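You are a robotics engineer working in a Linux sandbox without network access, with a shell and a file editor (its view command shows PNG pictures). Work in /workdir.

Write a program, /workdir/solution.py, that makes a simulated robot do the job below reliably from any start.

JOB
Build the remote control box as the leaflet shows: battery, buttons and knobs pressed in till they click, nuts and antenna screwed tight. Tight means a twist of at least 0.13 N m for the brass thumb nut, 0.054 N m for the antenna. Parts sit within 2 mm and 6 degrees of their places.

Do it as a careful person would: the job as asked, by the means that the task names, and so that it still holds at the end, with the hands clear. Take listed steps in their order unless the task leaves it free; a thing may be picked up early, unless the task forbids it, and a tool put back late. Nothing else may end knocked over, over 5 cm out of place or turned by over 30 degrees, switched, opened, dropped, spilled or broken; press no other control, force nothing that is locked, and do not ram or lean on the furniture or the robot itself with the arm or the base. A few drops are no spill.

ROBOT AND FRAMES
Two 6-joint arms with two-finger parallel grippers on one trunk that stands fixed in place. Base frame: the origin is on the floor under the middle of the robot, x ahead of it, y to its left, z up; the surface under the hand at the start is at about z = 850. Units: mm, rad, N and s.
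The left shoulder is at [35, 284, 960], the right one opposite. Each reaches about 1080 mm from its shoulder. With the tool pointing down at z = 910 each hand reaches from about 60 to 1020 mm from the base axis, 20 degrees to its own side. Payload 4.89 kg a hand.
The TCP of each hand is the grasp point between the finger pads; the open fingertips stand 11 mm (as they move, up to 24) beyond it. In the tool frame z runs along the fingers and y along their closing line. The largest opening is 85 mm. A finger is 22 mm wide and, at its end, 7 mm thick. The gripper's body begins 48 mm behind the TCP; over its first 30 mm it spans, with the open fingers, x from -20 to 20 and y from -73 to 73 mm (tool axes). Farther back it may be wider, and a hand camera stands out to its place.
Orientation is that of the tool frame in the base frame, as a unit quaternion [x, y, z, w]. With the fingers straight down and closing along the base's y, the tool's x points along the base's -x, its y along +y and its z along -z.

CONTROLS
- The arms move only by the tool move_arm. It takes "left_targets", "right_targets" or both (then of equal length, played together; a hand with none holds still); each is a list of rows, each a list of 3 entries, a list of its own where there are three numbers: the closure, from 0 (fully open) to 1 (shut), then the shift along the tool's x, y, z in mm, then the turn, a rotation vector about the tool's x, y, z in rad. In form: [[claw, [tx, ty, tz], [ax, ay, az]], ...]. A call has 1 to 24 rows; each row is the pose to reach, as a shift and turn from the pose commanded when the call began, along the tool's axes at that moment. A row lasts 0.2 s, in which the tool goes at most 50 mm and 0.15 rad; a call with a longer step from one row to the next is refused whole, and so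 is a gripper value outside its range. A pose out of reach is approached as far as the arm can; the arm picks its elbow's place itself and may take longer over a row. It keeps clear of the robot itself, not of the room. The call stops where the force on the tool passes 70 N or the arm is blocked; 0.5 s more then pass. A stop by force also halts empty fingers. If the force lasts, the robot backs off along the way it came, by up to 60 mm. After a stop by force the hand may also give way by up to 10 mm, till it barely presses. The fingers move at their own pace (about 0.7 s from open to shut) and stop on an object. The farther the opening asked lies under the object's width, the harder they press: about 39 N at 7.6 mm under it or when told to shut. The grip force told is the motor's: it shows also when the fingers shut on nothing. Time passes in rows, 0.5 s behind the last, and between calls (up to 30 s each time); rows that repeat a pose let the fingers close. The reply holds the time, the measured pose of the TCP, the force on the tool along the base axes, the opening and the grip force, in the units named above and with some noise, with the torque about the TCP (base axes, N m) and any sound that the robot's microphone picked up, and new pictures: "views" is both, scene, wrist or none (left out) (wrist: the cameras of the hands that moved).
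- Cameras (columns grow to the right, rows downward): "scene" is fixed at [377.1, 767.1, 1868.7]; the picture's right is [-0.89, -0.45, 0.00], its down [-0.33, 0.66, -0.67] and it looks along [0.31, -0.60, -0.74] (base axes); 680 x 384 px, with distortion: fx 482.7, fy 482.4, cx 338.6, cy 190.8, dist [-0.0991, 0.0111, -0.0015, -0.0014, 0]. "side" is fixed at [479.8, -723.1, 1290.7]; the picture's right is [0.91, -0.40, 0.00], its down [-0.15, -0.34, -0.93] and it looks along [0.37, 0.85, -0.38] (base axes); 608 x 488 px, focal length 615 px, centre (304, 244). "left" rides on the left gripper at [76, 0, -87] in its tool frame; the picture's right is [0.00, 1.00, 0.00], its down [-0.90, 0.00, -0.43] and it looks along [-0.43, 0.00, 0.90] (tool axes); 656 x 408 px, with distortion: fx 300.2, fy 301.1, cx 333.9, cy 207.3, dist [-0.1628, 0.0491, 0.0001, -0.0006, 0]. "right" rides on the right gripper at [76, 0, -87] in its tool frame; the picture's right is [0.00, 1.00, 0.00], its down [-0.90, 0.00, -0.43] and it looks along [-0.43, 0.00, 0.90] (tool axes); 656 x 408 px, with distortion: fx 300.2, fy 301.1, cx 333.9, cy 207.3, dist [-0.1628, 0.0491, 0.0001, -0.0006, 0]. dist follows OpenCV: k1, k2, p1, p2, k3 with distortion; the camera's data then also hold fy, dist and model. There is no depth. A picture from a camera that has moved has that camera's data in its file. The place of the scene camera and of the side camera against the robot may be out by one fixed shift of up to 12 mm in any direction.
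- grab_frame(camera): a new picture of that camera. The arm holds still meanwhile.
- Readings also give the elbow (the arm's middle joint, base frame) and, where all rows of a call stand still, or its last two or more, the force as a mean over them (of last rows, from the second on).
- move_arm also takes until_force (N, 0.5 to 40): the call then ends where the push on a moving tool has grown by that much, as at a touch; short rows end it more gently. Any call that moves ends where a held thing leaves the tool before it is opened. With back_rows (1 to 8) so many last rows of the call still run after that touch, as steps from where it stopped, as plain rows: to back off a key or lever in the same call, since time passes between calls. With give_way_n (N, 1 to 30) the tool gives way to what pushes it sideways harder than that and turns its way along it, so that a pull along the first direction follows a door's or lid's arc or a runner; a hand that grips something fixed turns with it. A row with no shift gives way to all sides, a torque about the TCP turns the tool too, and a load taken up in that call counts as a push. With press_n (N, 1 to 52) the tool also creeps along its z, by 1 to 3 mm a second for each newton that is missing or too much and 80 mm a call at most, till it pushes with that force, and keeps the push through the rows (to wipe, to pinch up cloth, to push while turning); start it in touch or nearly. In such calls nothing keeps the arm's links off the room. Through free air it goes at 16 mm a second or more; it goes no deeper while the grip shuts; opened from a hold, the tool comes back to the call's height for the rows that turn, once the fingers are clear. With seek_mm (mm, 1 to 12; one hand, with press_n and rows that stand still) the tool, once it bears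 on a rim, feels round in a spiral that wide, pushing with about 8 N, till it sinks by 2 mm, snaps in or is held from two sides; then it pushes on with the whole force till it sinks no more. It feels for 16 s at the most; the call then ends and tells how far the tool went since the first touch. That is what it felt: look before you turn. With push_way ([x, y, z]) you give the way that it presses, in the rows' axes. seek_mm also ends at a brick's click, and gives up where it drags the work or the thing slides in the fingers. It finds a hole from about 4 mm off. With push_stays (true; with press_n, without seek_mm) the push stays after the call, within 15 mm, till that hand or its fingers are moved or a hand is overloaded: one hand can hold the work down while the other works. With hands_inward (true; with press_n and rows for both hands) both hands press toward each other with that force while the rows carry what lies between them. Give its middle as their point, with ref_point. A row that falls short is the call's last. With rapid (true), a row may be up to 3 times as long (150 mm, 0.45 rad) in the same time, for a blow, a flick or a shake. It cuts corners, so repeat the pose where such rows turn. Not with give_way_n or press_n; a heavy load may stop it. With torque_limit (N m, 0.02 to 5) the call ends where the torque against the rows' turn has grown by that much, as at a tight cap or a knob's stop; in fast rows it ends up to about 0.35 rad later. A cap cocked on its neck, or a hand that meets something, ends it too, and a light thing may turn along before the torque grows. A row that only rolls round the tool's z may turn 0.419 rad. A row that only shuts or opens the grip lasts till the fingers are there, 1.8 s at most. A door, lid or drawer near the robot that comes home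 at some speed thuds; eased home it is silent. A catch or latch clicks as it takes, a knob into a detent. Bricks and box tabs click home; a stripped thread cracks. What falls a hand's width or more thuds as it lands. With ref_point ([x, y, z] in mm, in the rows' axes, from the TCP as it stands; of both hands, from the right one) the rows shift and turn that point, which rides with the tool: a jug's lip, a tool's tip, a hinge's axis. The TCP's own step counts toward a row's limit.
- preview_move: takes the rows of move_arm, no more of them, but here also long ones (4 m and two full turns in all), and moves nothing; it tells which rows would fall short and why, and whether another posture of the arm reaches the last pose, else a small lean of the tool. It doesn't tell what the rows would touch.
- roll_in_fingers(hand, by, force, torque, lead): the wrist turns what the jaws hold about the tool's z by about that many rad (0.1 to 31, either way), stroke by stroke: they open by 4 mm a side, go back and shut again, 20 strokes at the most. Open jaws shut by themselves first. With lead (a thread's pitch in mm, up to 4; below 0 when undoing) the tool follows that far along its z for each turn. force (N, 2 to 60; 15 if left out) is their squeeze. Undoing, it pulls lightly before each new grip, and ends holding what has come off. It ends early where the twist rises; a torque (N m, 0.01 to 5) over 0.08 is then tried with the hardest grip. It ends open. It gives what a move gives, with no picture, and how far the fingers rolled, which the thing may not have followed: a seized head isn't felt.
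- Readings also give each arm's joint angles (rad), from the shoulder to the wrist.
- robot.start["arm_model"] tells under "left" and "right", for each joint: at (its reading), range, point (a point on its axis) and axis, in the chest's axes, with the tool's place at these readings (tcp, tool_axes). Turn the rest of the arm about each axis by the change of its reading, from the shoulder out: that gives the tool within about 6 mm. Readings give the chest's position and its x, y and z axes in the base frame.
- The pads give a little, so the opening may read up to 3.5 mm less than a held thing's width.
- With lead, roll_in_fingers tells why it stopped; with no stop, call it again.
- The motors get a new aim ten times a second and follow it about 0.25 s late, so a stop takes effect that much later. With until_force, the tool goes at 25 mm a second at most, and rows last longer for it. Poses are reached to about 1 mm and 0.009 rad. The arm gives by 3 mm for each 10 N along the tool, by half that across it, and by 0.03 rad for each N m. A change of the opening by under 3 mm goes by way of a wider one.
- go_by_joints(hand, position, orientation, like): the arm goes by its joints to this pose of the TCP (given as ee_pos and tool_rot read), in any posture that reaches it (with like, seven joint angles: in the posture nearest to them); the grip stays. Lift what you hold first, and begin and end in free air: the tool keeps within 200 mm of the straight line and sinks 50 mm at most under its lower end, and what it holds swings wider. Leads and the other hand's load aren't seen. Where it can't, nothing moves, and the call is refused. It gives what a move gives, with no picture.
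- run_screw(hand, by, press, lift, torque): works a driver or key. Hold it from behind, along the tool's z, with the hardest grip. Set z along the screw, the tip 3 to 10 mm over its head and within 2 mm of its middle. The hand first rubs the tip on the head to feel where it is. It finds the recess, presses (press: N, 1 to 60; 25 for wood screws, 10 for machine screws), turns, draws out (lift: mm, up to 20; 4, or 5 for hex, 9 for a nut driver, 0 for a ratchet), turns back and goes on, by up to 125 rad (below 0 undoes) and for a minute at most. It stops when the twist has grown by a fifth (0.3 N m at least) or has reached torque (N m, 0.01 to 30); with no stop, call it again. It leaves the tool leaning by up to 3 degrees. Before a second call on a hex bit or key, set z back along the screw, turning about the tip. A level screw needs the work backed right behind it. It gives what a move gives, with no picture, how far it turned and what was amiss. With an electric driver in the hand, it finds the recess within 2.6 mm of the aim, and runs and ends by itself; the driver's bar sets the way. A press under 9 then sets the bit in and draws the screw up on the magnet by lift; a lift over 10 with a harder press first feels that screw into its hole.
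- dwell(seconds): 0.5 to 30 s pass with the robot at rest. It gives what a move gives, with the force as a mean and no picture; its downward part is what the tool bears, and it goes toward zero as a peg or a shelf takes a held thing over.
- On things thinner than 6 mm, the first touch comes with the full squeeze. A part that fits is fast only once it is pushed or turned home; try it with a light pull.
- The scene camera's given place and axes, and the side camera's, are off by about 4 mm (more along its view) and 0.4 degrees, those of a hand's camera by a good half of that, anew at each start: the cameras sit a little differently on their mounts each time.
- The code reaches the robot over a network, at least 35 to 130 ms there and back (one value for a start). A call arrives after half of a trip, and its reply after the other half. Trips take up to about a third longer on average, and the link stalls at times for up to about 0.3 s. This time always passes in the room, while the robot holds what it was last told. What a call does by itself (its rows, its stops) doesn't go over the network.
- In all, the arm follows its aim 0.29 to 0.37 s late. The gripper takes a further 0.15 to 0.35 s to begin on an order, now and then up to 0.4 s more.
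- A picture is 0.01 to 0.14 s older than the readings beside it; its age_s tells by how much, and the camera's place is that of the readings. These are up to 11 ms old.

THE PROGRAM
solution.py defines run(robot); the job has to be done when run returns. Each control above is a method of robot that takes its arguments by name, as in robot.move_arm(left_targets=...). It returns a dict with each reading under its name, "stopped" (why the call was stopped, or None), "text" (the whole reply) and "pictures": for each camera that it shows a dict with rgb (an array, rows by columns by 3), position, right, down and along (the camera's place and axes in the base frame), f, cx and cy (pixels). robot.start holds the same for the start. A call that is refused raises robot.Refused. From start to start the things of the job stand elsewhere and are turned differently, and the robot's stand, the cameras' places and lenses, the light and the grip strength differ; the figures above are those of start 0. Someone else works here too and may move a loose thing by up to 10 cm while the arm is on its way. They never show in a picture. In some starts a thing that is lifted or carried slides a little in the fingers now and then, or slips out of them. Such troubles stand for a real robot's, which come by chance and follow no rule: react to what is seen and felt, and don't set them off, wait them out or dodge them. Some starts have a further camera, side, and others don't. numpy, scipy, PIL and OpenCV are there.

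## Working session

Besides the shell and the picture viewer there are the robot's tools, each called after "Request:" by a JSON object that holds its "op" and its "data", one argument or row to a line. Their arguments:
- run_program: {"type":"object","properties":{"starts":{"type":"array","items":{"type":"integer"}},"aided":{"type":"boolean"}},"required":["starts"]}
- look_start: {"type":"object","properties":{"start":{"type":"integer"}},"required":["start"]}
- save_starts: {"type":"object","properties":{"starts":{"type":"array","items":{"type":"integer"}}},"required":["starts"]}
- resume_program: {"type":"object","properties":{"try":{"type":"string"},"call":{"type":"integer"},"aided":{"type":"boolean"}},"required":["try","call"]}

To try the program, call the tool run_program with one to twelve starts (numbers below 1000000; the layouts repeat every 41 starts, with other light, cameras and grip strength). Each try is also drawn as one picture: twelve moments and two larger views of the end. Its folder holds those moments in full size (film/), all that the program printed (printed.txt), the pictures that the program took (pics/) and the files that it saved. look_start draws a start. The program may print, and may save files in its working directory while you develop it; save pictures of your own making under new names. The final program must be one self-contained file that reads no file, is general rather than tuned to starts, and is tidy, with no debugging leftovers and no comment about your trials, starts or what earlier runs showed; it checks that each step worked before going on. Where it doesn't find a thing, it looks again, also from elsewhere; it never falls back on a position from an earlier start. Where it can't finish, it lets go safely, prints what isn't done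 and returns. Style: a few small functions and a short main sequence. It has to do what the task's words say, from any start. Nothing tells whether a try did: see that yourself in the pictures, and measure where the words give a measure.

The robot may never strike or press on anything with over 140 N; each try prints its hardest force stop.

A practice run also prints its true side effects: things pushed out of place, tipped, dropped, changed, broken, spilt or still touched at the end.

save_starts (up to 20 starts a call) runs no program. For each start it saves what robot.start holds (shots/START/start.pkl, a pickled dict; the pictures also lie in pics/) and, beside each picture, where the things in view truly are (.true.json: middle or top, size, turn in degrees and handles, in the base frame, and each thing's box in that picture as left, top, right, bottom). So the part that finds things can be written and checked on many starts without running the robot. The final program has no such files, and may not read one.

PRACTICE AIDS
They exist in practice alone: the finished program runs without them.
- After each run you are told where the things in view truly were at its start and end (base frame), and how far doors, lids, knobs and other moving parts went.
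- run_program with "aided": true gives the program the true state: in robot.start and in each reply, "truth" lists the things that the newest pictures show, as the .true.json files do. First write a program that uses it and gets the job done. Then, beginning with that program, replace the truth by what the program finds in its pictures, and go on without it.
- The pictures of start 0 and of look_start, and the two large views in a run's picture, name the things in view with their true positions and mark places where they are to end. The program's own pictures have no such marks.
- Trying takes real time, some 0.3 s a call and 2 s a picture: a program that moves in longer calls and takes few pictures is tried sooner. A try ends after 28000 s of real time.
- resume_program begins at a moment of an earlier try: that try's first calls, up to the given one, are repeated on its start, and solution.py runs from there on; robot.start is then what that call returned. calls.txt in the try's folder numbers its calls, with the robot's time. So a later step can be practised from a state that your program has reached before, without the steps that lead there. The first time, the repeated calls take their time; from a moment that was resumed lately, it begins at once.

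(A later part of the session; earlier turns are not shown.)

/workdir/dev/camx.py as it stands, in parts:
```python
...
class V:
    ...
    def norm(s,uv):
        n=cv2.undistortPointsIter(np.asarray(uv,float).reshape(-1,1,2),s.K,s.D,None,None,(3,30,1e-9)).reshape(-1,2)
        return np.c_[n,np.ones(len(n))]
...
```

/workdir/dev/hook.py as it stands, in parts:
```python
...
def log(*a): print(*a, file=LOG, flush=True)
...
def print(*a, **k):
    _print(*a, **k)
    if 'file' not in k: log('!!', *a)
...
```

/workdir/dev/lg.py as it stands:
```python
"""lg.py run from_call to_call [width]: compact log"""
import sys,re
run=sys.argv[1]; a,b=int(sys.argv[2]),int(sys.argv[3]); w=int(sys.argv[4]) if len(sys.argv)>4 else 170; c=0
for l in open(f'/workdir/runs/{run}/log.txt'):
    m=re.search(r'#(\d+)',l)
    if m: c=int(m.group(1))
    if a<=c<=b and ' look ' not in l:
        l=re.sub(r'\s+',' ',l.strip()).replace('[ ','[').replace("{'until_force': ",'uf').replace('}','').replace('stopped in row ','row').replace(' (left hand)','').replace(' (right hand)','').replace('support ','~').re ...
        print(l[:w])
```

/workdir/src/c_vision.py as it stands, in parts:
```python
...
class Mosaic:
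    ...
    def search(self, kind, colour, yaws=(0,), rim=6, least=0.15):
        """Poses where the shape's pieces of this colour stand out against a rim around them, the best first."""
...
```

```bash
cd /workdir && python3 dev/lg.py 020_start46 333 349 200; echo; python3 dev/lg.py 020_start20 400 412 200;  python3 dev/lg.py 020_start20 432 452 200; python3 dev/lg.py 020_start20 472 490 200
```

```text
#333 t830 r 20r c1.00 p [28.4 -30.4 959.6] T0.3 Y-35 f [0.6 -0.3 -0.4] tz -0.01 g19.8 43.0
> insert #333 t830 (30, -32, 61)
> line_up #333 t830 (30, -32, 61)
~line_up knob [28.4 -31.4 79.6] T0 (err [-0.7 0.6 -0.5] tt0) 0.55
~line_up closed case [-0.1 -0. 0.6] T0 0.43
< line_up +0s cpu 1.0 move [0.28 -0.97 -19.2 ] box [844.73 28.91 850. ] held at [-0.1 0. 30. ]
#335 t832 r 1r c1.00 p [29.7 -30.1 956. ] T0.3 Y-35 f [0.1 -1. 0.1] tz -0.03 g19.8 42.5
#336 t834 r 6r c1.00 uf8 p [30.6 -30.5 950.8] T0.3 Y-35 f [0.5 1.5 5.6] tz -0.01 g19.8 42.8
#337 t836 r 9r c1.00 uf16 p [30.6 -30.8 950.9] T0.3 Y-35 f [-0.4 -0.1 0.4] tz 0.02 g19.8 43.1 row9: TOUCH
#338 t838 r 1r c0.69 p [31.6 -30.6 950.8] T0.5 Y-35 f [1.1 -1.5 1.5] tz 0.02 g27.0 0.9
#339 t839 r 1r c0.69 p [32.1 -32.1 971.2] T0.3 Y-35 f [0.6 0.9 0.7] tz 0.02 g26.6 0.1
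< insert +9s cpu 1.1
> press_home #339 t839 knob (30, -32, 61)
#340 t841 r 1r c1.00 p [32. -31.7 972.5] T0.3 Y-35 f [0.8 -0.5 -0.6] tz 0.02 g0.0 34.9
#341 t842 r 2r c1.00 p [31.3 -32.5 969.3] T0.3 Y-35 f [0.3 0.8 0. ] tz -0.03 g0.0 34.3
#342 t846 r 15r c1.00 uf15 p [29.1 -32.5 950.1] T0.6 Y-35 f [-0.2 -0.3 3.1] tz -0.02 g0.0 34.9 row15: TOUCH
#343 t847 r 1r c1.00 p [28.8 -32. 968.6] T0.2 Y-35 f [0. -0.4 0.1] tz -0.01 g0.0 35.0
#344 t851 r 17r c1.00 uf25 p [29.5 -32.7 949.5] T0.5 Y-35 f [0.5 -1.5 23.4] tz 0.0 g0.0 33.1
#345 t852 r 1r c1.00 p [31.5 -32.4 969.6] T0.1 Y-35 f [-0.5 -0.1 1. ] tz 0.02 g0.0 34.9
#346 t857 r 21r c1.00 uf40 p [29.6 -31.8 949.2] T0.7 Y-35 f [-2.2 -0.2 37.5] tz -0.01 g0.0 33.2
#347 t858 r 1r c1.00 p [31.3 -31.9 967.2] T0.1 Y-35 f [-0.2 1. -0.1] tz -0.01 g0.0 34.9
!! trouble: the knob did not click home
> recover #347 t858
#348 t860 r 1r c0.93 p [31.2 -32.3 967.9] T0.1 Y-35 f [0.5 0.1 0.3] tz -0.03 g5.9 0.1
#349 t861 r 2r c0.93 p [40.8 -34.9 1016.1] T0.1 Y-35 f [-0.5 0.4 0.3] tz -0.03 g5.9 0.0
< recover +3s cpu 0.0
> install #349 t861 knob (30, -32, 61)
> measure_box #349 t861 (-45, 45)

~line_up knob [50.4 1.9 79.5] T0 (err [12.9 6.4 7.4] tt16) 0.08
~line_up closed case [0.2 1.4 0.6] T0 0.69
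< line_up +0s cpu 1.0 move [1.7 -0.93 -20.07] box [848.25 100.13 850. ] held at [-3.1 0. 28.6]
#401 t1068 r 1r c1.00 p [59.6 1. 952.1] T14.9 Y115 f [-2.1 0.1 1.8] tz -0.01 g19.4 38.9
#402 t1070 r 6r c1.00 uf8 p [59.9 1.9 944.8] T14.8 Y115 f [-1.1 -1.3 2.6] tz 0.0 g19.4 38.6
#403 t1072 r 9r c1.00 uf16 p [58.9 2.2 943.5] T15.3 Y115 f [-0.5 0.4 1.7] tz -0.01 g19.4 38.5 row9: TOUCH
#404 t1074 r 1r c0.69 p [60.6 1.9 942.6] T15.0 Y115 f [-0.4 -0.3 0.1] tz 0.01 g26.6 0.1
#405 t1075 r 1r c0.69 p [59.7 1. 967.2] T15.0 Y115 f [-0.5 0.4 0.2] tz 0.03 g26.6 0.1
< insert +9s cpu 1.0
> press_home #405 t1075 knob (51, 6, 61)
#406 t1076 r 1r c1.00 p [59.7 1.1 967.3] T15.0 Y115 f [-0.4 -0.5 0.1] tz -0.04 g0.1 32.0
#407 t1077 r 2r c1.00 p [45.3 8.6 970.3] T9.9 Y115 f [0.7 -0.2 -0.1] tz 0.0 g0.1 31.3
#408 t1081 r 15r c1.00 uf15 p [45.5 7.4 946.2] T9.9 Y115 f [-1.9 0.7 7.3] tz 0.02 g0.1 29.4
#409 t1082 r 1r c1.00 p [45.7 8.9 969. ] T9.9 Y115 f [0.3 0.2 0.1] tz -0.03 g0.1 31.0
#410 t1086 r 17r c1.00 uf25 p [45.8 6.7 945.9] T10.1 Y115 f [-1.3 -0.8 14.7] tz -0.01 g0.1 28.8
#411 t1087 r 1r c1.00 p [45.7 6.9 969.9] T9.9 Y115 f [0. -0.4 0.9] tz -0.01 g0.1 31.5
#412 t1092 r 21r c1.00 uf40 p [45.6 6.7 945.8] T10.1 Y115 f [-4.4 -1.5 27. ] tz 0.02 g0.1 28.4
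#432 t1140 r 3r c0.60 uf6 p [393.5 16.8 880.1] T5.0 Y-43 f [-0.5 0.3 1.2] tz 0.01 g34.1 0.2
#433 t1141 r 1r c1.00 p [393.5 16.8 880.1] T5.0 Y-43 f [0.6 0.2 -0.1] tz 0.0 g20.0 38.7
< pick +16s cpu 1.0
#434 t1142 r 1r c1.00 p [394.3 16.2 894.4] T5.1 Y-43 f [0.3 0.8 0.7] tz 0.03 g20.0 38.8
#435 t1147 r 20r c1.00 p [52.3 7. 959. ] T5.1 Y-31 f [0.1 -0.1 -0.7] tz 0.01 g20.0 38.5
> insert #435 t1147 (51, 6, 61)
> line_up #435 t1147 (51, 6, 61)
~line_up knob [51.1 6.8 78.9] T0 (err [0.6 1.1 -0.2] tt0) 0.5
~line_up closed case [0.4 0.2 -0.5] T0 0.53
< line_up +0s cpu 1.1 move [0.05 0.4 -18.97] box [848.32 100.31 850. ] held at [-1.7 0. 30.1]
#437 t1149 r 1r c1.00 p [51.9 6.8 956.5] T5.1 Y-31 f [0.7 0.3 0.9] tz 0.0 g20.0 38.7
#438 t1151 r 6r c1.00 uf8 p [52.2 6.3 956.5] T5.1 Y-31 f [1.1 0.4 1.6] tz 0.01 g20.0 38.9 row6: TOUCH
#439 t1152 r 1r c1.00 p [52.1 6.1 961.5] T5.1 Y-31 f [1. 0.8 1.4] tz -0.01 g20.0 38.8
> line_up #439 t1152 (51, 6, 61)
~line_up knob [53.8 7.2 77.5] T0 (err [-0.2 -2.4 -4.6] tt0) 0.59
~line_up closed case [-0.2 0. -0.2] T0 0.51
< line_up +0s cpu 1.0 move [1.23 2.89 -17.37] box [848.47 100.38 850. ] held at [-2. -0. 34.]
#441 t1154 r 1r c1.00 p [49.6 4.1 958.3] T5.1 Y-31 f [0.4 0.3 1.3] tz 0.03 g20.0 39.0
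#442 t1156 r 6r c1.00 uf8 p [49.1 4. 956. ] T5.1 Y-31 f [-0.4 0. 2.1] tz 0.03 g20.0 38.7 row6: TOUCH
#443 t1164 r 2r c1.00 {'press_n': 10, 'seek_mm': 4 p [46.7 3.6 950.8] T5.1 Y-31 f [0. 0.4 0.3] tz 0.02 g20.0 38.7 the right tool went since the first touch: [1.3, 1.7, -4.8] | row2: it sank and bears 
#444 t1166 r 8r c1.00 uf16 p [45.8 3. 949.7] T5.1 Y-31 f [-0.3 0.2 1.4] tz 0.0 g19.8 38.5 row8: TOUCH
#445 t1168 r 1r c0.69 p [45.2 3.8 949.6] T5.1 Y-31 f [0.3 0.4 0.3] tz -0.01 g25.5 0.1
#446 t1169 r 1r c0.69 p [48.8 2.9 967.1] T5.1 Y-31 f [0.1 -0.2 0. ] tz -0.04 g25.5 0.1
< insert +21s cpu 2.2
> press_home #446 t1169 knob (51, 6, 61)
#447 t1170 r 1r c1.00 p [48.9 2.8 967.1] T5.1 Y-31 f [0.3 -1. -1.7] tz 0.0 g0.3 31.9
#448 t1171 r 2r c1.00 p [44.1 4.2 970.3] T9.9 Y-30 f [-0.2 -0.2 0.4] tz 0.04 g0.3 31.3
#449 t1175 r 15r c1.00 uf15 p [44.6 5.8 949.8] T10.2 Y-30 f [1.1 -1.6 10.8] tz -0.01 g0.3 29.0
#450 t1176 r 1r c1.00 p [44.6 5. 970.8] T9.9 Y-30 f [-0.6 -0.1 0.1] tz 0.0 g0.3 31.2
#451 t1180 r 17r c1.00 uf25 p [44.7 6.1 949.1] T10.6 Y-30 f [2.6 -3.6 18.2] tz -0.01 g0.3 29.2
#452 t1181 r 1r c1.00 p [46.6 5. 970.6] T10.1 Y-30 f [0. -0.3 0.6] tz 0.02 g0.3 31.4
#472 t1228 r 3r c0.60 uf6 p [389.1 -69. 879.1] T5.0 Y-34 f [0.6 0.2 0.9] tz 0.01 g33.9 0.0
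#473 t1229 r 1r c1.00 p [389.1 -69. 879.1] T5.0 Y-34 f [-1.1 0.4 -0.3] tz -0.02 g19.3 39.1
< pick +9s cpu 0.5
#474 t1230 r 1r c1.00 p [389. -68.5 893.8] T5.0 Y-34 f [-0.1 0.4 -0.1] tz 0.01 g19.3 38.7
#475 t1235 r 20r c1.00 p [52.2 5.9 960.2] T5.3 Y-31 f [0. 0.5 -0.6] tz 0.01 g19.3 38.5
> insert #475 t1235 (51, 6, 61)
> line_up #475 t1235 (51, 6, 61)
~line_up knob [50.6 5.5 81.1] T0 (err [0.7 0.5 0. ] tt0) 0.53
~line_up closed case [0.3 0.3 -0.6] T0 0.51
< line_up +0s cpu 0.6 move [0.13 -0.18 -20.12] box [848.11 100.36 850. ] held at [-0.9 0. 29.1]
#477 t1236 r 1r c1.00 p [51.9 5.4 954.4] T5.1 Y-31 f [0. -0.2 -0.3] tz -0.01 g19.3 39.2
#478 t1238 r 6r c1.00 uf8 p [51.6 6.9 953. ] T5.2 Y-31 f [-0.6 -0.8 0.7] tz -0.01 g19.3 38.4 row6: TOUCH
#479 t1256 r 2r c1.00 {'press_n': 10, 'seek_mm': 3 p [48.9 4.1 949.7] T4.9 Y-29 f [-0.5 -1.9 7.3] tz 0.01 g19.3 38.7 the right tool went since the first touch: [0.2, 3.8, -3.1]
#480 t1257 r 1r c1.00 p [51.1 5.6 954.5] T5.2 Y-32 f [1.3 1.2 -0.6] tz 0.04 g19.3 38.5
> line_up #480 t1257 (51, 6, 61)
~line_up knob [49.6 5.4 75.4] T0 (err [0.3 0.9 -0.7] tt1) 0.6
~line_up closed case [0.2 -0.4 -0.2] T0 0.52
< line_up +0s cpu 1.0 move [-0.89 -1.08 -14.4 ] box [847.67 100.55 850. ] held at [-0.9 0. 29.1]
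#482 t1259 r 1r c1.00 p [53. 6.3 954.4] T5.2 Y-32 f [-0.4 1.2 -0.3] tz -0.01 g19.3 38.9
#483 t1261 r 6r c1.00 uf8 p [52.3 6.1 949.4] T5.2 Y-32 f [0.6 -0.3 3.1] tz 0.02 g19.3 38.4
#484 t1263 r 9r c1.00 uf16 p [52.6 6.1 949.3] T5.5 Y-32 f [-0.2 0.9 2.9] tz 0.0 g19.3 39.1 row9: TOUCH
#485 t1265 r 1r c0.69 p [52.6 6.2 948.9] T5.0 Y-32 f [-0.3 0.9 1.9] tz 0.0 g27.0 0.7
#486 t1266 r 1r c0.69 p [53.1 6.7 969.9] T5.0 Y-32 f [-0.4 0.3 0. ] tz 0.0 g26.4 0.0
< insert +31s cpu 1.7
> press_home #486 t1266 knob (51, 6, 61)
#487 t1267 r 1r c1.00 p [53. 6.7 969.7] T5.0 Y-32 f [-0.8 0.8 -0.2] tz 0.01 g0.0 31.0
#488 t1268 r 2r c1.00 p [46.1 4.4 968.9] T10.0 Y-30 f [-0.3 -1. -0.2] tz 0.0 g0.0 31.3
#489 t1272 r 15r c1.00 uf15 p [45.6 4.9 952.7] T10.0 Y-30 f [0.2 0.4 1.2] tz -0.01 g0.0 29.1 heard: snap | row15: TOUCH
#490 t1273 r 1r c1.00 p [45.4 4.7 969.5] T10.0 Y-30 f [-0.9 -0.3 0.4] tz -0.01 g0.0 31.6
< press_home +8s cpu 0.2
< install +84s cpu 13.2
> install #490 t1273 knob (30, -32, 61)
> survey #490 t1273 knob
```

```bash
cd /workdir && for s in 60 51 48; do awk '/^> install.*knob/{k=1} /^> install.*antenna/{k=0} k&&/^> insert/{p=1} /^< install/{p=0} k&&p' runs/020_start$s/log.txt | sed -e 's/  */ /g' -e "s/{'until_force': /uf/" | grep -v 'look\|support\|^> line\|^< in\|^< pr' | cut -c1-210 | tail -$([ $s = 60 ] && echo 40 || echo 16); echo; done
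```

```text
> insert #390 t1109 (51, 6, 61)
< line_up +0s cpu 0.8 move [ 2. 2.72 -18.42] box [813.01 65.69 850. ] held at [-2.6 0. 31. ]
 #392 t1111 r 1r c1.00 p [ 46.1 5.7 957.2] tilt 0.1 yaw -30 f [0.3 0.6 0.8] tz -0.02 gap 20.3 24.7 
 #393 t1112 r 6r c1.00 uf8} p [ 45.9 6.1 951.1] tilt 0.1 yaw -30 f [0. 0.5 3.9] tz 0.0 gap 20.3 25.0 
 #394 t1115 r 9r c1.00 uf16} p [ 45.2 5.9 948.3] tilt 0.7 yaw -30 f [-0.5 1.3 1.2] tz 0.02 gap 20.3 25.0 stopped in row 9 (right hand): TOUCH
 #395 t1117 r 1r c0.69 p [ 46.1 6.2 948.6] tilt 0.1 yaw -30 f [-0.8 0.4 0.7] tz -0.03 gap 25.9 0.1 
 #396 t1118 r 1r c0.69 p [ 45.4 7.1 968.4] tilt 0.1 yaw -30 f [ 0.1 0. -0.1] tz 0.01 gap 25.9 0.0 
> press_home #396 t1118 knob (51, 6, 61)
 #397 t1119 r 1r c1.00 p [ 45.5 7. 969. ] tilt 0.1 yaw -30 f [ 0. -0.5 0.1] tz -0.01 gap 0.0 19.4 
 #398 t1120 r 2r c1.00 p [ 48.7 7.8 969.1] tilt 0.1 yaw -30 f [-0.6 0.5 -0.4] tz -0.02 gap 0.0 19.1 
 #399 t1124 r 15r c1.00 uf15} p [ 49.3 6.8 954.3] tilt 0.3 yaw -30 f [ 0.1 0. -0.1] tz -0.01 gap 0.0 19.1 stopped in row 13 (right hand): TOUCH
 #400 t1125 r 1r c1.00 p [ 49.5 7. 969.1] tilt 0.1 yaw -30 f [0.2 0. 0.2] tz 0.0 gap 0.0 19.1 
 #401 t1129 r 17r c1.00 uf25} p [ 50. 6.1 950.9] tilt 0.3 yaw -30 f [-3.3 -1.9 26. ] tz 0.01 gap 0.0 15.0 heard: snap
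 #402 t1130 r 1r c1.00 p [ 51.7 6.9 970.2] tilt 0.2 yaw -30 f [ 0.8 -0.5 -0.8] tz -0.01 gap 0.0 19.5 
> insert #414 t1157 (30, -32, 61)
< line_up +0s cpu 0.9 move [ 0.48 1.11 -19.08] box [813.24 65.86 850. ] held at [ 2.9 0. 32.4]
 #416 t1158 r 1r c1.00 p [ 32.2 -31.3 957.5] tilt 9.9 yaw 149 f [-1.1 -0.1 -0.7] tz 0.01 gap 19.5 24.7 
 #417 t1160 r 6r c1.00 uf8} p [ 31.9 -31.1 953. ] tilt 10.1 yaw 149 f [-0.5 -0.7 4.3] tz -0.01 gap 19.5 24.6 
 #418 t1163 r 9r c1.00 uf16} p [ 31.7 -31.5 952.8] tilt 10.4 yaw 150 f [ 0. -0.4 3.1] tz 0.03 gap 19.5 24.4 stopped in row 9 (right hand): TOUCH
 #419 t1164 r 1r c0.69 p [ 31.5 -31.4 952. ] tilt 9.8 yaw 149 f [0.4 0.8 0.1] tz -0.02 gap 26.0 0.1 
 #420 t1165 r 1r c0.69 p [ 31.8 -31.5 971.3] tilt 9.8 yaw 149 f [0.1 0.7 0.4] tz 0.0 gap 26.0 0.2 
> press_home #420 t1165 knob (30, -32, 61)
 #421 t1167 r 1r c1.00 p [ 31.8 -31.6 971.5] tilt 9.8 yaw 149 f [0.3 0.2 0.6] tz 0.01 gap 0.1 20.2 
 #422 t1168 r 3r c1.00 p [ 29.2 -32.1 968.7] tilt 0.3 yaw 150 f [-0.6 -0.2 0.2] tz -0.01 gap 0.1 20.1 
 #423 t1172 r 15r c1.00 uf15} p [ 29.4 -31.6 951.3] tilt 0.1 yaw 150 f [-0.2 -0.5 2.2] tz 0.0 gap 0.1 15.6 heard: snap | stopped in row 15 (right hand): TOUCH
 #424 t1173 r 1r c1.00 p [ 29.4 -31.7 967.9] tilt 0.1 yaw 150 f [ 0.5 0. -0.2] tz 0.01 gap 0.1 19.8 
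> insert #437 t1203 (72, -32, 61)
< line_up +0s cpu 1.2 move [ 1.19 -1.04 -19.47] box [813.13 65.63 850. ] held at [ 5.5 0. 29.8]
 #439 t1205 r 1r c1.00 p [ 75. -34.3 955. ] tilt 0.1 yaw -85 f [ 0. 0.3 -0.4] tz 0.01 gap 20.2 24.9 
 #440 t1207 r 6r c1.00 uf8} p [ 74.9 -34.4 950.6] tilt 0.2 yaw -85 f [-0.6 0.2 5.3] tz -0.04 gap 20.2 25.3 
 #441 t1210 r 9r c1.00 uf16} p [ 73.8 -34.7 942.2] tilt 0.5 yaw -85 f [-1.4 0.9 13.7] tz 0.0 gap 20.2 25.0 
 #442 t1211 r 1r c0.69 p [ 73.9 -34.7 941.3] tilt 0.6 yaw -85 f [ 0. 0.9 -0.9] tz -0.02 gap 25.8 0.1 
 #443 t1212 r 1r c0.69 p [ 75.9 -34.3 963.8] tilt 0.2 yaw -85 f [-0.5 -1.3 0.3] tz 0.0 gap 25.8 0.0 
> press_home #443 t1212 knob (72, -32, 61)
 #444 t1214 r 1r c1.00 p [ 76.1 -34.7 964.2] tilt 0.2 yaw -85 f [0.3 1. 0.2] tz -0.03 gap 0.0 19.8 
 #445 t1215 r 2r c1.00 p [ 71.3 -31.4 969.2] tilt 0.1 yaw -85 f [ 0. -0.6 -0.3] tz -0.03 gap 0.0 19.6 
 #446 t1219 r 15r c1.00 uf15} p [ 71.6 -31.4 951.2] tilt 0.2 yaw -85 f [0.5 0.7 1.5] tz 0.01 gap 0.0 14.8 heard: snap | stopped in row 15 (right hand): TOUCH
 #447 t1220 r 1r c1.00 p [ 71.9 -31.5 968.2] tilt 0.2 yaw -85 f [ 0.2 0.3 -0.3] tz 0.01 gap 0.0 20.0 

 #299 t734 r 9r c1.00 uf16} p [ 34.7 -31.4 939.4] tilt 0.1 yaw 25 f [-4.2 -3.8 11. ] tz 0.01 gap 19.3 31.5 heard: snap
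 #300 t736 r 1r c0.69 p [ 34.7 -31.5 939.5] tilt 0.1 yaw 25 f [-0.9 -0.8 0.8] tz 0.01 gap 26.3 0.0 
 #301 t737 r 1r c0.69 p [ 34.3 -30.9 962.7] tilt 0.1 yaw 25 f [-0.2 0.6 0.8] tz 0.0 gap 26.3 0.0 
> press_home #301 t737 knob (30, -32, 61)
> insert #313 t762 (72, -32, 61)
< line_up +0s cpu 1.3 move [ 1.13 0.77 -19.8 ] box [727.3 118.36 850. ] held at [-0.5 0. 29.5]
 #315 t764 r 1r c1.00 p [ 70.2 -31. 954.7] tilt 0.3 yaw -25 f [ 0.2 -0.9 -0.4] tz 0.02 gap 20.0 32.3 
 #316 t766 r 6r c1.00 uf8} p [ 70.6 -31.1 950.8] tilt 0.3 yaw -25 f [-1.6 -0.7 7.5] tz 0.01 gap 20.0 31.8 
 #317 t769 r 9r c1.00 uf16} p [ 70.1 -30.8 948.9] tilt 0.3 yaw -25 f [-0.5 0. 1.3] tz -0.04 gap 20.0 31.6 stopped in row 9 (right hand): TOUCH
 #318 t770 r 1r c0.69 p [ 70.9 -31.6 949. ] tilt 0.3 yaw -25 f [-0.5 0.3 0.5] tz -0.01 gap 26.6 0.1 
 #319 t771 r 1r c0.69 p [ 71.7 -31.4 970.9] tilt 0.3 yaw -25 f [ 0.1 0.1 -0.4] tz -0.03 gap 26.6 0.1 
> press_home #319 t771 knob (72, -32, 61)
 #320 t773 r 1r c1.00 p [ 71.7 -31.3 970.9] tilt 0.1 yaw -25 f [0.7 0.2 0.2] tz 0.02 gap 0.0 26.6 
 #321 t774 r 2r c1.00 p [ 72.5 -32.1 970. ] tilt 0.3 yaw -25 f [-0.5 -0.2 -0.1] tz -0.01 gap 0.0 25.8 
 #322 t778 r 15r c1.00 uf15} p [ 71.2 -31.8 951.2] tilt 0.3 yaw -25 f [-0.1 -0.2 0.9] tz -0.04 gap 0.0 21.7 heard: snap | stopped in row 15 (right hand): TOUCH
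 #323 t779 r 1r c1.00 p [ 70.4 -32.6 968.6] tilt 0.3 yaw -25 f [0.3 0.5 0.9] tz 0.01 gap 0.0 26.5 

< line_up +0s cpu 1.1 move [ 1.05 -0.14 -19.97] box [738.89 -77.18 850. ] held at [-5.9 0. 29.3]
 #273 t689 r 1r c1.00 p [ 22.6 -31. 954.9] tilt 0.1 yaw -50 f [0. 0. 0.6] tz -0.02 gap 20.0 41.9 
 #274 t691 r 6r c1.00 uf8} p [ 23.5 -31.3 947.2] tilt 0.3 yaw -50 f [-2.3 0.3 0.8] tz -0.04 gap 20.0 41.6 
 #275 t694 r 9r c1.00 uf16} p [ 23.8 -31.6 939.6] tilt 0.2 yaw -50 f [-4.8 -1.3 10. ] tz -0.03 gap 20.0 41.7 heard: snap
 #276 t696 r 1r c0.69 p [ 23.9 -31.7 939.7] tilt 0.1 yaw -50 f [0.9 0.5 0. ] tz -0.01 gap 25.4 0.1 
 #277 t697 r 1r c0.69 p [ 23.3 -31.2 962.1] tilt 0.2 yaw -50 f [ 0. -0.2 0.1] tz 0.0 gap 25.4 0.2 
> press_home #277 t697 knob (30, -32, 61)
> insert #319 t806 (72, -32, 61)
< line_up +0s cpu 1.3 move [ 0.03 -1.36 -19.69] box [739.22 -77. 850. ] held at [-0. 0. 29.6]
 #321 t808 r 1r c1.00 p [ 71.9 -31.1 954.7] tilt 0.2 yaw -55 f [-0.8 -0.3 0.7] tz -0.02 gap 19.4 41.2 
 #322 t810 r 6r c1.00 uf8} p [ 71.8 -30.6 950.8] tilt 0.1 yaw -55 f [-0.2 -0.4 0.6] tz 0.01 gap 19.4 41.8 stopped in row 6 (right hand): TOUCH
 #323 t816 r 2r c1.00 {'press_n': 10, 'seek_mm': 3} p [ 72.4 -33. 940.4] tilt 0.2 yaw -55 f [ 0.5 -1.1 0.7] tz -0.02 gap 19.4 41.7 the right tool went since the first touch: [-2.1, 0.9, -10.0] | heard: snap | s
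 #324 t818 r 4r c1.00 uf16} p [ 72.5 -33. 940.3] tilt 0.3 yaw -55 f [-1.5 -0.2 13.3] tz -0.01 gap 19.4 41.2 
 #325 t820 r 1r c0.69 p [ 72.4 -33. 940.3] tilt 0.2 yaw -55 f [-0.5 0. 0.3] tz 0.03 gap 26.8 0.0 
 #326 t821 r 1r c0.69 p [ 72.8 -33.1 962.1] tilt 0.2 yaw -55 f [-0.5 0.2 0.9] tz 0.05 gap 26.8 0.0 
> press_home #326 t821 knob (72, -32, 61)
```

```bash
cd /workdir && ls runs | sed 's/_start.*//' | uniq -c | tr '\n' ' '; python3 - <<'E'
import re,glob,collections,numpy as np
D=collections.defaultdict(list)
for f in sorted(glob.glob('runs/0[12][0-9]_start*/log.txt')):
    if int(f[5:8])<17: continue
    for l in open(f):
        m=re.search(r'support line_up (.*?) \[.*?(\(err \[(.*?)\] true tilt (\S+)\))? ([\d.]+)$',l.strip())
        if m:
            k=m[1]; e=np.array(m[3].split(),float) if m[3] else np.zeros(3)
            D[k].append((float(m[5]),f[5:17],np.linalg.norm(e[:2]).round(1),m[4]))
for k,v in D.items():
    v.sort(); s=[x[0] for x in v]; print(k,len(v),np.percentile(s,[10,50,90]).round(2),[(a,b[:3]+b[9:],float(c),d) for a,b,c,d in v[:5]])
E
```

```text
      1 002       1 004       1 005       4 006       1 007       1 008       1 009       1 010       1 011       1 012      12 013       1 014       9 015       4 016       2 017       8 018      10 019      12 020 battery 29 [0.64 0.69 0.72] [(0.58, '02020/', 0.6, '0'), (0.63, '01821/', 1.7, '180'), (0.63, '01921/', 2.0, '0'), (0.64, '0204/l', 2.9, '0'), (0.66, '01927/', 0.4, '3')]
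case 29 [0.52 0.61 0.64] [(0.43, '0184/l', 1.4, '0'), (0.48, '0194/l', 1.2, '0'), (0.5, '01833/', 1.0, '0'), (0.52, '01933/', 1.3, '0'), (0.56, '0204/l', 1.5, '0')]
panel 30 [0.67 0.72 0.76] [(0.62, '02052/', 0.6, '0'), (0.64, '01827/', 0.2, '0'), (0.66, '02027/', 0.8, '1'), (0.67, '01927/', 0.8, '3'), (0.67, '01938/', 0.4, '1')]
nut 149 [0.31 0.49 0.56] [(0.06, '01821/', 2.9, '0'), (0.11, '01827/', 0.0, '0'), (0.11, '0188/l', 1.3, '0'), (0.15, '0180/l', 0.4, '0'), (0.17, '01821/', 1.1, '0')]
closed case 393 [0.44 0.55 0.71] [(0.02, '0188/l', 0.0, None), (0.03, '01814/', 0.0, None), (0.03, '0188/l', 0.0, None), (0.04, '0188/l', 0.0, None), (0.05, '0184/l', 0.0, None)]
yellow button 41 [0.35 0.51 0.61] [(0.28, '0188/l', 4.5, '0'), (0.28, '0188/l', 4.5, '0'), (0.28, '0188/l', 4.6, '1'), (0.28, '0188/l', 4.6, '1'), (0.35, '0188/l', 5.4, '3')]
blue button 33 [0.25 0.3  0.39] [(0.17, '01914/', 0.8, '0'), (0.23, '02042/', 0.9, '2'), (0.25, '01827/', 0.6, '0'), (0.25, '02014/', 0.7, '1'), (0.25, '02027/', 1.1, '1')]
green button 25 [0.29 0.46 0.53] [(0.23, '01914/', 0.5, '0'), (0.27, '0194/l', 1.0, '1'), (0.28, '02014/', 1.0, '1'), (0.31, '0204/l', 1.5, '0'), (0.32, '02046/', 1.0, '0')]
red button 23 [0.39 0.51 0.57] [(0.38, '01914/', 1.2, '0'), (0.39, '02014/', 0.6, '0'), (0.39, '02046/', 1.6, '1'), (0.4, '01933/', 1.1, '1'), (0.43, '02060/', 0.4, '0')]
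knob 70 [0.48 0.58 0.65] [(0.08, '02020/', 14.4, '16'), (0.4, '02021/', 0.7, '4'), (0.45, '0180/l', 0.7, '0'), (0.45, '02021/', 0.9, '0'), (0.45, '02051/', 0.5, '0')]
antenna 123 [0.36 0.44 0.53] [(0.35, '0180/l', 2.0, '0'), (0.35, '0180/l', 2.0, '0'), (0.35, '01827/', 1.5, '1'), (0.35, '01827/', 1.5, '1'), (0.35, '01827/', 1.9, '1')]
```

```bash
cd /workdir && python3 - <<'E'
import re,glob,collections,numpy as np
D=collections.defaultdict(list)
for f in sorted(glob.glob('runs/0[12][0-9]_start*/log.txt')):
    if int(f[5:8])<19: continue
    for l in open(f):
        m=re.search(r'support line_up (.*?) \[.*?(\(err \[(.*?)\] true tilt (\S+)\))? ([\d.]+)$',l.strip())
        if m:
            k=m[1]; e=np.array(m[3].split(),float) if m[3] else np.zeros(3)
            D[k].append((float(m[5]),f[5:17],np.linalg.norm(e[:2]).round(1),m[4]))
for k,v in D.items():
    v.sort(); s=[x[0] for x in v]; print(k,len(v),np.percentile(s,[10,50,90]).round(2),[(a,b[:3]+b[9:],float(c),d) for a,b,c,d in v[:6]])
    print('    worst err',[(a,b[:3]+b[9:],float(c),d) for a,b,c,d in sorted(v,key=lambda x:-x[2])[:4]])
E
```

```text
battery 22 [0.64 0.68 0.72] [(0.58, '02020/', 0.6, '0'), (0.63, '01921/', 2.0, '0'), (0.64, '0204/l', 2.9, '0'), (0.66, '01927/', 0.4, '3'), (0.66, '01938/', 2.0, '0'), (0.66, '02021/', 2.2, '0')]
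    worst err [(0.64, '0204/l', 2.9, '0'), (0.68, '02052/', 2.4, '0'), (0.69, '01914/', 2.3, '0'), (0.66, '02021/', 2.2, '0')]
case 22 [0.56 0.61 0.65] [(0.48, '0194/l', 1.2, '0'), (0.52, '01933/', 1.3, '0'), (0.56, '0204/l', 1.5, '0'), (0.57, '02058/', 0.5, '0'), (0.59, '02051/', 0.6, '0'), (0.6, '01914/', 1.6, '0')]
    worst err [(0.6, '01914/', 1.6, '0'), (0.56, '0204/l', 1.5, '0'), (0.72, '02020/', 1.4, '0'), (0.52, '01933/', 1.3, '0')]
panel 22 [0.67 0.72 0.76] [(0.62, '02052/', 0.6, '0'), (0.66, '02027/', 0.8, '1'), (0.67, '01927/', 0.8, '3'), (0.67, '01938/', 0.4, '1'), (0.68, '02046/', 1.0, '0'), (0.7, '0194/l', 0.9, '0')]
    worst err [(0.76, '0190/l', 1.3, '4'), (0.68, '02046/', 1.0, '0'), (0.77, '02021/', 1.0, '0'), (0.7, '0194/l', 0.9, '0')]
nut 62 [0.42 0.52 0.6 ] [(0.39, '01927/', 0.7, '0'), (0.4, '01927/', 0.9, '0'), (0.4, '01927/', 1.2, '1'), (0.41, '01914/', 2.0, '2'), (0.41, '01927/', 0.6, '1'), (0.41, '01927/', 1.0, '1')]
    worst err [(0.5, '02027/', 3.6, '0'), (0.44, '02046/', 3.0, '1'), (0.46, '02046/', 2.9, '1'), (0.5, '02046/', 2.4, '1')]
closed case 263 [0.45 0.55 0.69] [(0.39, '02042/', 0.0, None), (0.4, '02058/', 0.0, None), (0.41, '02014/', 0.0, None), (0.41, '0204/l', 0.0, None), (0.42, '01933/', 0.0, None), (0.42, '0194/l', 0.0, None)]
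    worst err [(0.39, '02042/', 0.0, None), (0.4, '02058/', 0.0, None), (0.41, '02014/', 0.0, None), (0.41, '0204/l', 0.0, None)]
yellow button 20 [0.41 0.53 0.61] [(0.36, '02014/', 2.7, '1'), (0.39, '02046/', 0.9, '0'), (0.41, '01914/', 2.3, '1'), (0.47, '01927/', 0.8, '0'), (0.48, '02052/', 0.8, '0'), (0.49, '02027/', 0.5, '0')]
    worst err [(0.36, '02014/', 2.7, '1'), (0.41, '01914/', 2.3, '1'), (0.52, '01933/', 1.7, '2'), (0.58, '02058/', 1.3, '0')]
blue button 19 [0.25 0.28 0.39] [(0.17, '01914/', 0.8, '0'), (0.23, '02042/', 0.9, '2'), (0.25, '02014/', 0.7, '1'), (0.25, '02027/', 1.1, '1'), (0.26, '01938/', 0.6, '1'), (0.26, '02046/', 1.5, '0')]
    worst err [(0.27, '0198/l', 2.2, '0'), (0.39, '01933/', 2.2, '0'), (0.26, '02060/', 1.7, '1'), (0.26, '02046/', 1.5, '0')]
green button 19 [0.28 0.41 0.53] [(0.23, '01914/', 0.5, '0'), (0.27, '0194/l', 1.0, '1'), (0.28, '02014/', 1.0, '1'), (0.31, '0204/l', 1.5, '0'), (0.32, '02046/', 1.0, '0'), (0.33, '01933/', 1.8, '0')]
    worst err [(0.33, '01933/', 1.8, '0'), (0.31, '0204/l', 1.5, '0'), (0.36, '02027/', 1.3, '2'), (0.41, '0198/l', 1.3, '1')]
red button 19 [0.39 0.52 0.57] [(0.38, '01914/', 1.2, '0'), (0.39, '02014/', 0.6, '0'), (0.39, '02046/', 1.6, '1'), (0.4, '01933/', 1.1, '1'), (0.43, '02060/', 0.4, '0'), (0.44, '0194/l', 1.6, '0')]
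    worst err [(0.39, '02046/', 1.6, '1'), (0.44, '0194/l', 1.6, '0'), (0.47, '0204/l', 1.4, '0'), (0.52, '02021/', 1.3, '0')]
knob 59 [0.48 0.58 0.64] [(0.08, '02020/', 14.4, '16'), (0.4, '02021/', 0.7, '4'), (0.45, '02021/', 0.9, '0'), (0.45, '02051/', 0.5, '0'), (0.45, '02058/', 0.9, '0'), (0.47, '02042/', 0.3, '0')]
    worst err [(0.08, '02020/', 14.4, '16'), (0.57, '02046/', 2.9, '1'), (0.59, '02020/', 2.4, '0'), (0.5, '0204/l', 1.8, '0')]
antenna 65 [0.42 0.49 0.54] [(0.37, '02060/', 1.5, '0'), (0.4, '01933/', 0.9, '0'), (0.4, '02042/', 2.1, '1'), (0.4, '02051/', 0.9, '1'), (0.4, '02051/', 2.0, '1'), (0.41, '02051/', 1.6, '1')]
    worst err [(0.54, '01914/', 4.4, '1'), (0.51, '01914/', 4.3, '1'), (0.43, '02021/', 3.8, '1'), (0.53, '02020/', 3.6, '0')]
```

```bash
cd /workdir && python3 dev/lg.py 020_start20 62 105 190
```

```text
~pick battery [252. 74.7 9. ] T0 (err [-0.5 -0.4 -0.4] tt0) 0.61
#63 t191 l 6r c0.53 uf6 p [255.9 75. 905.6] T0.3 Y-52 f [0.2 0.1 -0.1] tz -0.03 g40.1 0.1
#64 t192 l 3r c0.53 uf6 p [256. 75. 897.7] T0.3 Y-52 f [0.4 -0.2 0.4] tz 0.03 g40.1 0.1
#65 t194 l 1r c1.00 p [256. 74.7 900.4] T0.2 Y-52 f [-0.8 0.8 5.6] tz 0.03 g0.0 28.8
!! trouble: the fingers did not get the battery
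> recover #65 t194
#66 t196 l 1r c0.93 p [256.1 74.8 900.8] T0.3 Y-52 f [-0.1 -0.1 0.5] tz -0.04 g6.2 0.0
#67 t197 l 2r c0.93 p [255.5 75.2 947.8] T0.3 Y-52 f [0.6 0.6 0.1] tz 0.0 g6.2 0.0
< recover +3s cpu 0.0
> install #67 t197 battery (40, -7.8, 12)
> measure_box #67 t197 (-45, 45)
#68 t203 l 24r c0.93 p [46.3 -651. 1102.3] T0.4 Y71 f [1.2 -0.2 0.3] tz 0.01 g6.2 0.1
#69 t205 l 5r c0.93 p [23.5 -725.4 1118.7] T0.2 Y90 f [-0.6 0.3 0.1] tz 0.03 g6.2 0.1
#70 t210 r 23r c0.93 p [34.3 -6.5 1004.9] T14.9 Y167 f [0.3 -0.2 -0.5] tz 0.02 g6.0 0.0
#72 t213 r 12r c0.93 p [33.2 -6.4 1005. ] T15.0 Y79 f [-0.9 -0.5 0.2] tz 0.02 g6.0 0.1
~measure_box case [-0.2 0.3 0. ] T0 (err [1.2 0.6 0. ] tt0) 0.71
< measure_box +16s cpu 1.8
> look_closely #73 t213
#74 t217 r 7r c0.93 p [238.3 78. 961.8] T0.1 Y114 f [0.4 0.8 0.2] tz 0.0 g6.0 0.0
#76 t221 r 15r c0.93 p [237.3 76.3 960.1] T0.1 Y4 f [-0.4 0.1 0.2] tz 0.04 g6.0 0.1
#78 t227 r 24r c0.93 p [237.1 76.6 960.7] T0.2 Y-160 f [0.7 0.1 -0.9] tz -0.02 g6.0 0.1
#79 t228 r 4r c0.93 p [237.1 76.7 960.7] T0.1 Y-136 f [0.4 0.5 0.6] tz 0.04 g6.0 0.1
< look_closely +15s cpu 18.6 battery [253.1 81.4 9. ] T0 (err [-0.4 -1. -0.4] tt0) up 1.00 print 1.31
> next_move #80 t228 (40, -7.8, 12)
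< next_move +0s cpu 0.5 right cost 17 direct True T5/5 opening 40
> pick #80 t228
#81 t251 r 13r c0.53 p [251.1 82.4 928.8] T5.1 Y130 f [-0.6 0.5 1. ] tz 0.02 g40.0 0.0
#82 t252 r 1r c0.53 p [251.2 82.3 928.7] T5.1 Y130 f [0.5 -0.2 -0.5] tz -0.01 g40.0 0.0
~pick battery [253.2 81.5 9. ] T0 (err [-0.4 -1. -0.4] tt0) 0.63
#84 t254 r 6r c0.53 uf6 p [251. 80.8 901.9] T5.1 Y130 f [-0.6 0.3 0.7] tz 0.01 g40.0 0.1
#85 t255 r 3r c0.53 uf6 p [251.1 81.1 894.3] T5.1 Y130 f [-0.2 0.5 -0.7] tz 0.01 g40.0 0.0
#86 t256 r 1r c1.00 p [251.1 81.3 894.4] T5.1 Y130 f [0.1 -0.4 0.1] tz 0.03 g26.5 39.2
< pick +28s cpu 0.8
#87 t258 r 1r c1.00 p [250.2 80.4 908.6] T5.1 Y130 f [0.1 -0.8 0.1] tz 0.0 g26.5 38.5
#88 t261 r 14r c1.00 p [37.1 -7.7 912. ] T5.1 Y134 f [0.1 -0.4 -0.6] tz 0.01 g26.5 38.9
> insert #88 t261 (40, -7.8, 12)
> line_up #88 t261 (40, -7.8, 12)
~line_up battery [37.5 -7.5 25.8] T4 (err [0.6 0. -0.8] tt0) 0.58
~line_up case [0.1 0.3 -0.2] T0 (err [1.3 0.4 -0.2] tt0) 0.72
< line_up +0s cpu 0.2 move [0.31 0.59 -14.7 ] box [848.35 100.39 850. ] held at [5.1 0. 35.1]
#90 t263 r 1r c1.00 p [36.6 -8. 908.6] T0.7 Y135 f [0.5 0. -0.1] tz 0.01 g26.5 39.0
#91 t265 r 6r c1.00 uf8 p [44. -9.1 903.3] T0.6 Y135 f [2.3 0.8 2.6] tz 0.0 g26.5 38.6 row6: TOUCH
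#92 t282 r 2r c1.00 {'press_n': 10, 'seek_mm': 3 p [42.2 -9.9 902.4] T1.2 Y136 f [1.6 -3.8 4.2] tz -0.09 g26.5 38.9 right hand out of reach, approached as far as the arm can: row 2 (row 2: t
#93 t285 r 7r c1.00 uf16 p [46.2 -9.9 900.8] T1.4 Y135 f [2.5 0.5 3.4] tz -0.07 g26.5 38.8 row7: TOUCH
#94 t286 r 1r c0.62 p [47.2 -10.1 900.4] T1.6 Y135 f [0.2 0.4 0.1] tz 0.03 g32.3 0.1
#95 t287 r 1r c0.62 p [65.3 -14.1 921.7] T1.6 Y135 f [-1.1 -0.2 -0.6] tz -0.01 g32.3 0.1
< insert +26s cpu 0.3
> press_home #95 t287 battery (40, -7.8, 12)
#96 t289 r 1r c1.00 p [65.2 -14. 921.8] T1.6 Y135 f [-0.5 -0.3 -0.3] tz -0.02 g0.0 28.2
#97 t290 r 3r c1.00 p [33.5 -7.4 922.9] T9.8 Y135 f [0.5 -0.4 -0.3] tz 0.02 g0.0 28.1
#98 t294 r 15r c1.00 uf15 p [33.1 -7.2 908. ] T9.8 Y135 f [0.3 0.7 1.5] tz -0.03 g0.0 29.2 row15: TOUCH
#99 t295 r 1r c1.00 p [33.6 -7.5 922.3] T9.8 Y135 f [0.1 -0.6 0.2] tz 0.01 g0.0 28.2
#100 t299 r 17r c1.00 uf25 p [33.5 -7.4 908.2] T10.3 Y135 f [0.1 -0.5 2.8] tz -0.01 g0.0 28.9 row17: TOUCH
#101 t300 r 1r c1.00 p [34.5 -8.1 921.8] T10.0 Y135 f [-0.4 -0.5 0.3] tz 0.01 g0.0 28.4
#102 t305 r 21r c1.00 uf40 p [33.3 -7.6 908.2] T10.5 Y135 f [-0.9 -0.3 3.5] tz 0.0 g0.0 29.1 row21: TOUCH
#103 t306 r 1r c1.00 p [34. -8.4 922.1] T10.1 Y135 f [0. 1. -0.3] tz -0.01 g0.0 28.1
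!! trouble: the battery did not click home
> recover #103 t306
#104 t308 r 1r c0.93 p [34. -8.4 922.1] T10.1 Y135 f [0.7 0.2 0.4] tz 0.01 g6.0 0.0
#105 t309 r 2r c0.93 p [33.8 -8.4 972.2] T10.1 Y135 f [-0.5 0.4 -0.7] tz 0.03 g6.0 0.0
< recover +3s cpu 0.0
!! GIVING UP ('battery', (40, -7.8, 12))
> install #105 t309 panel (0, 0, 58)
> measure_box #105 t309 (-45, 45)
```

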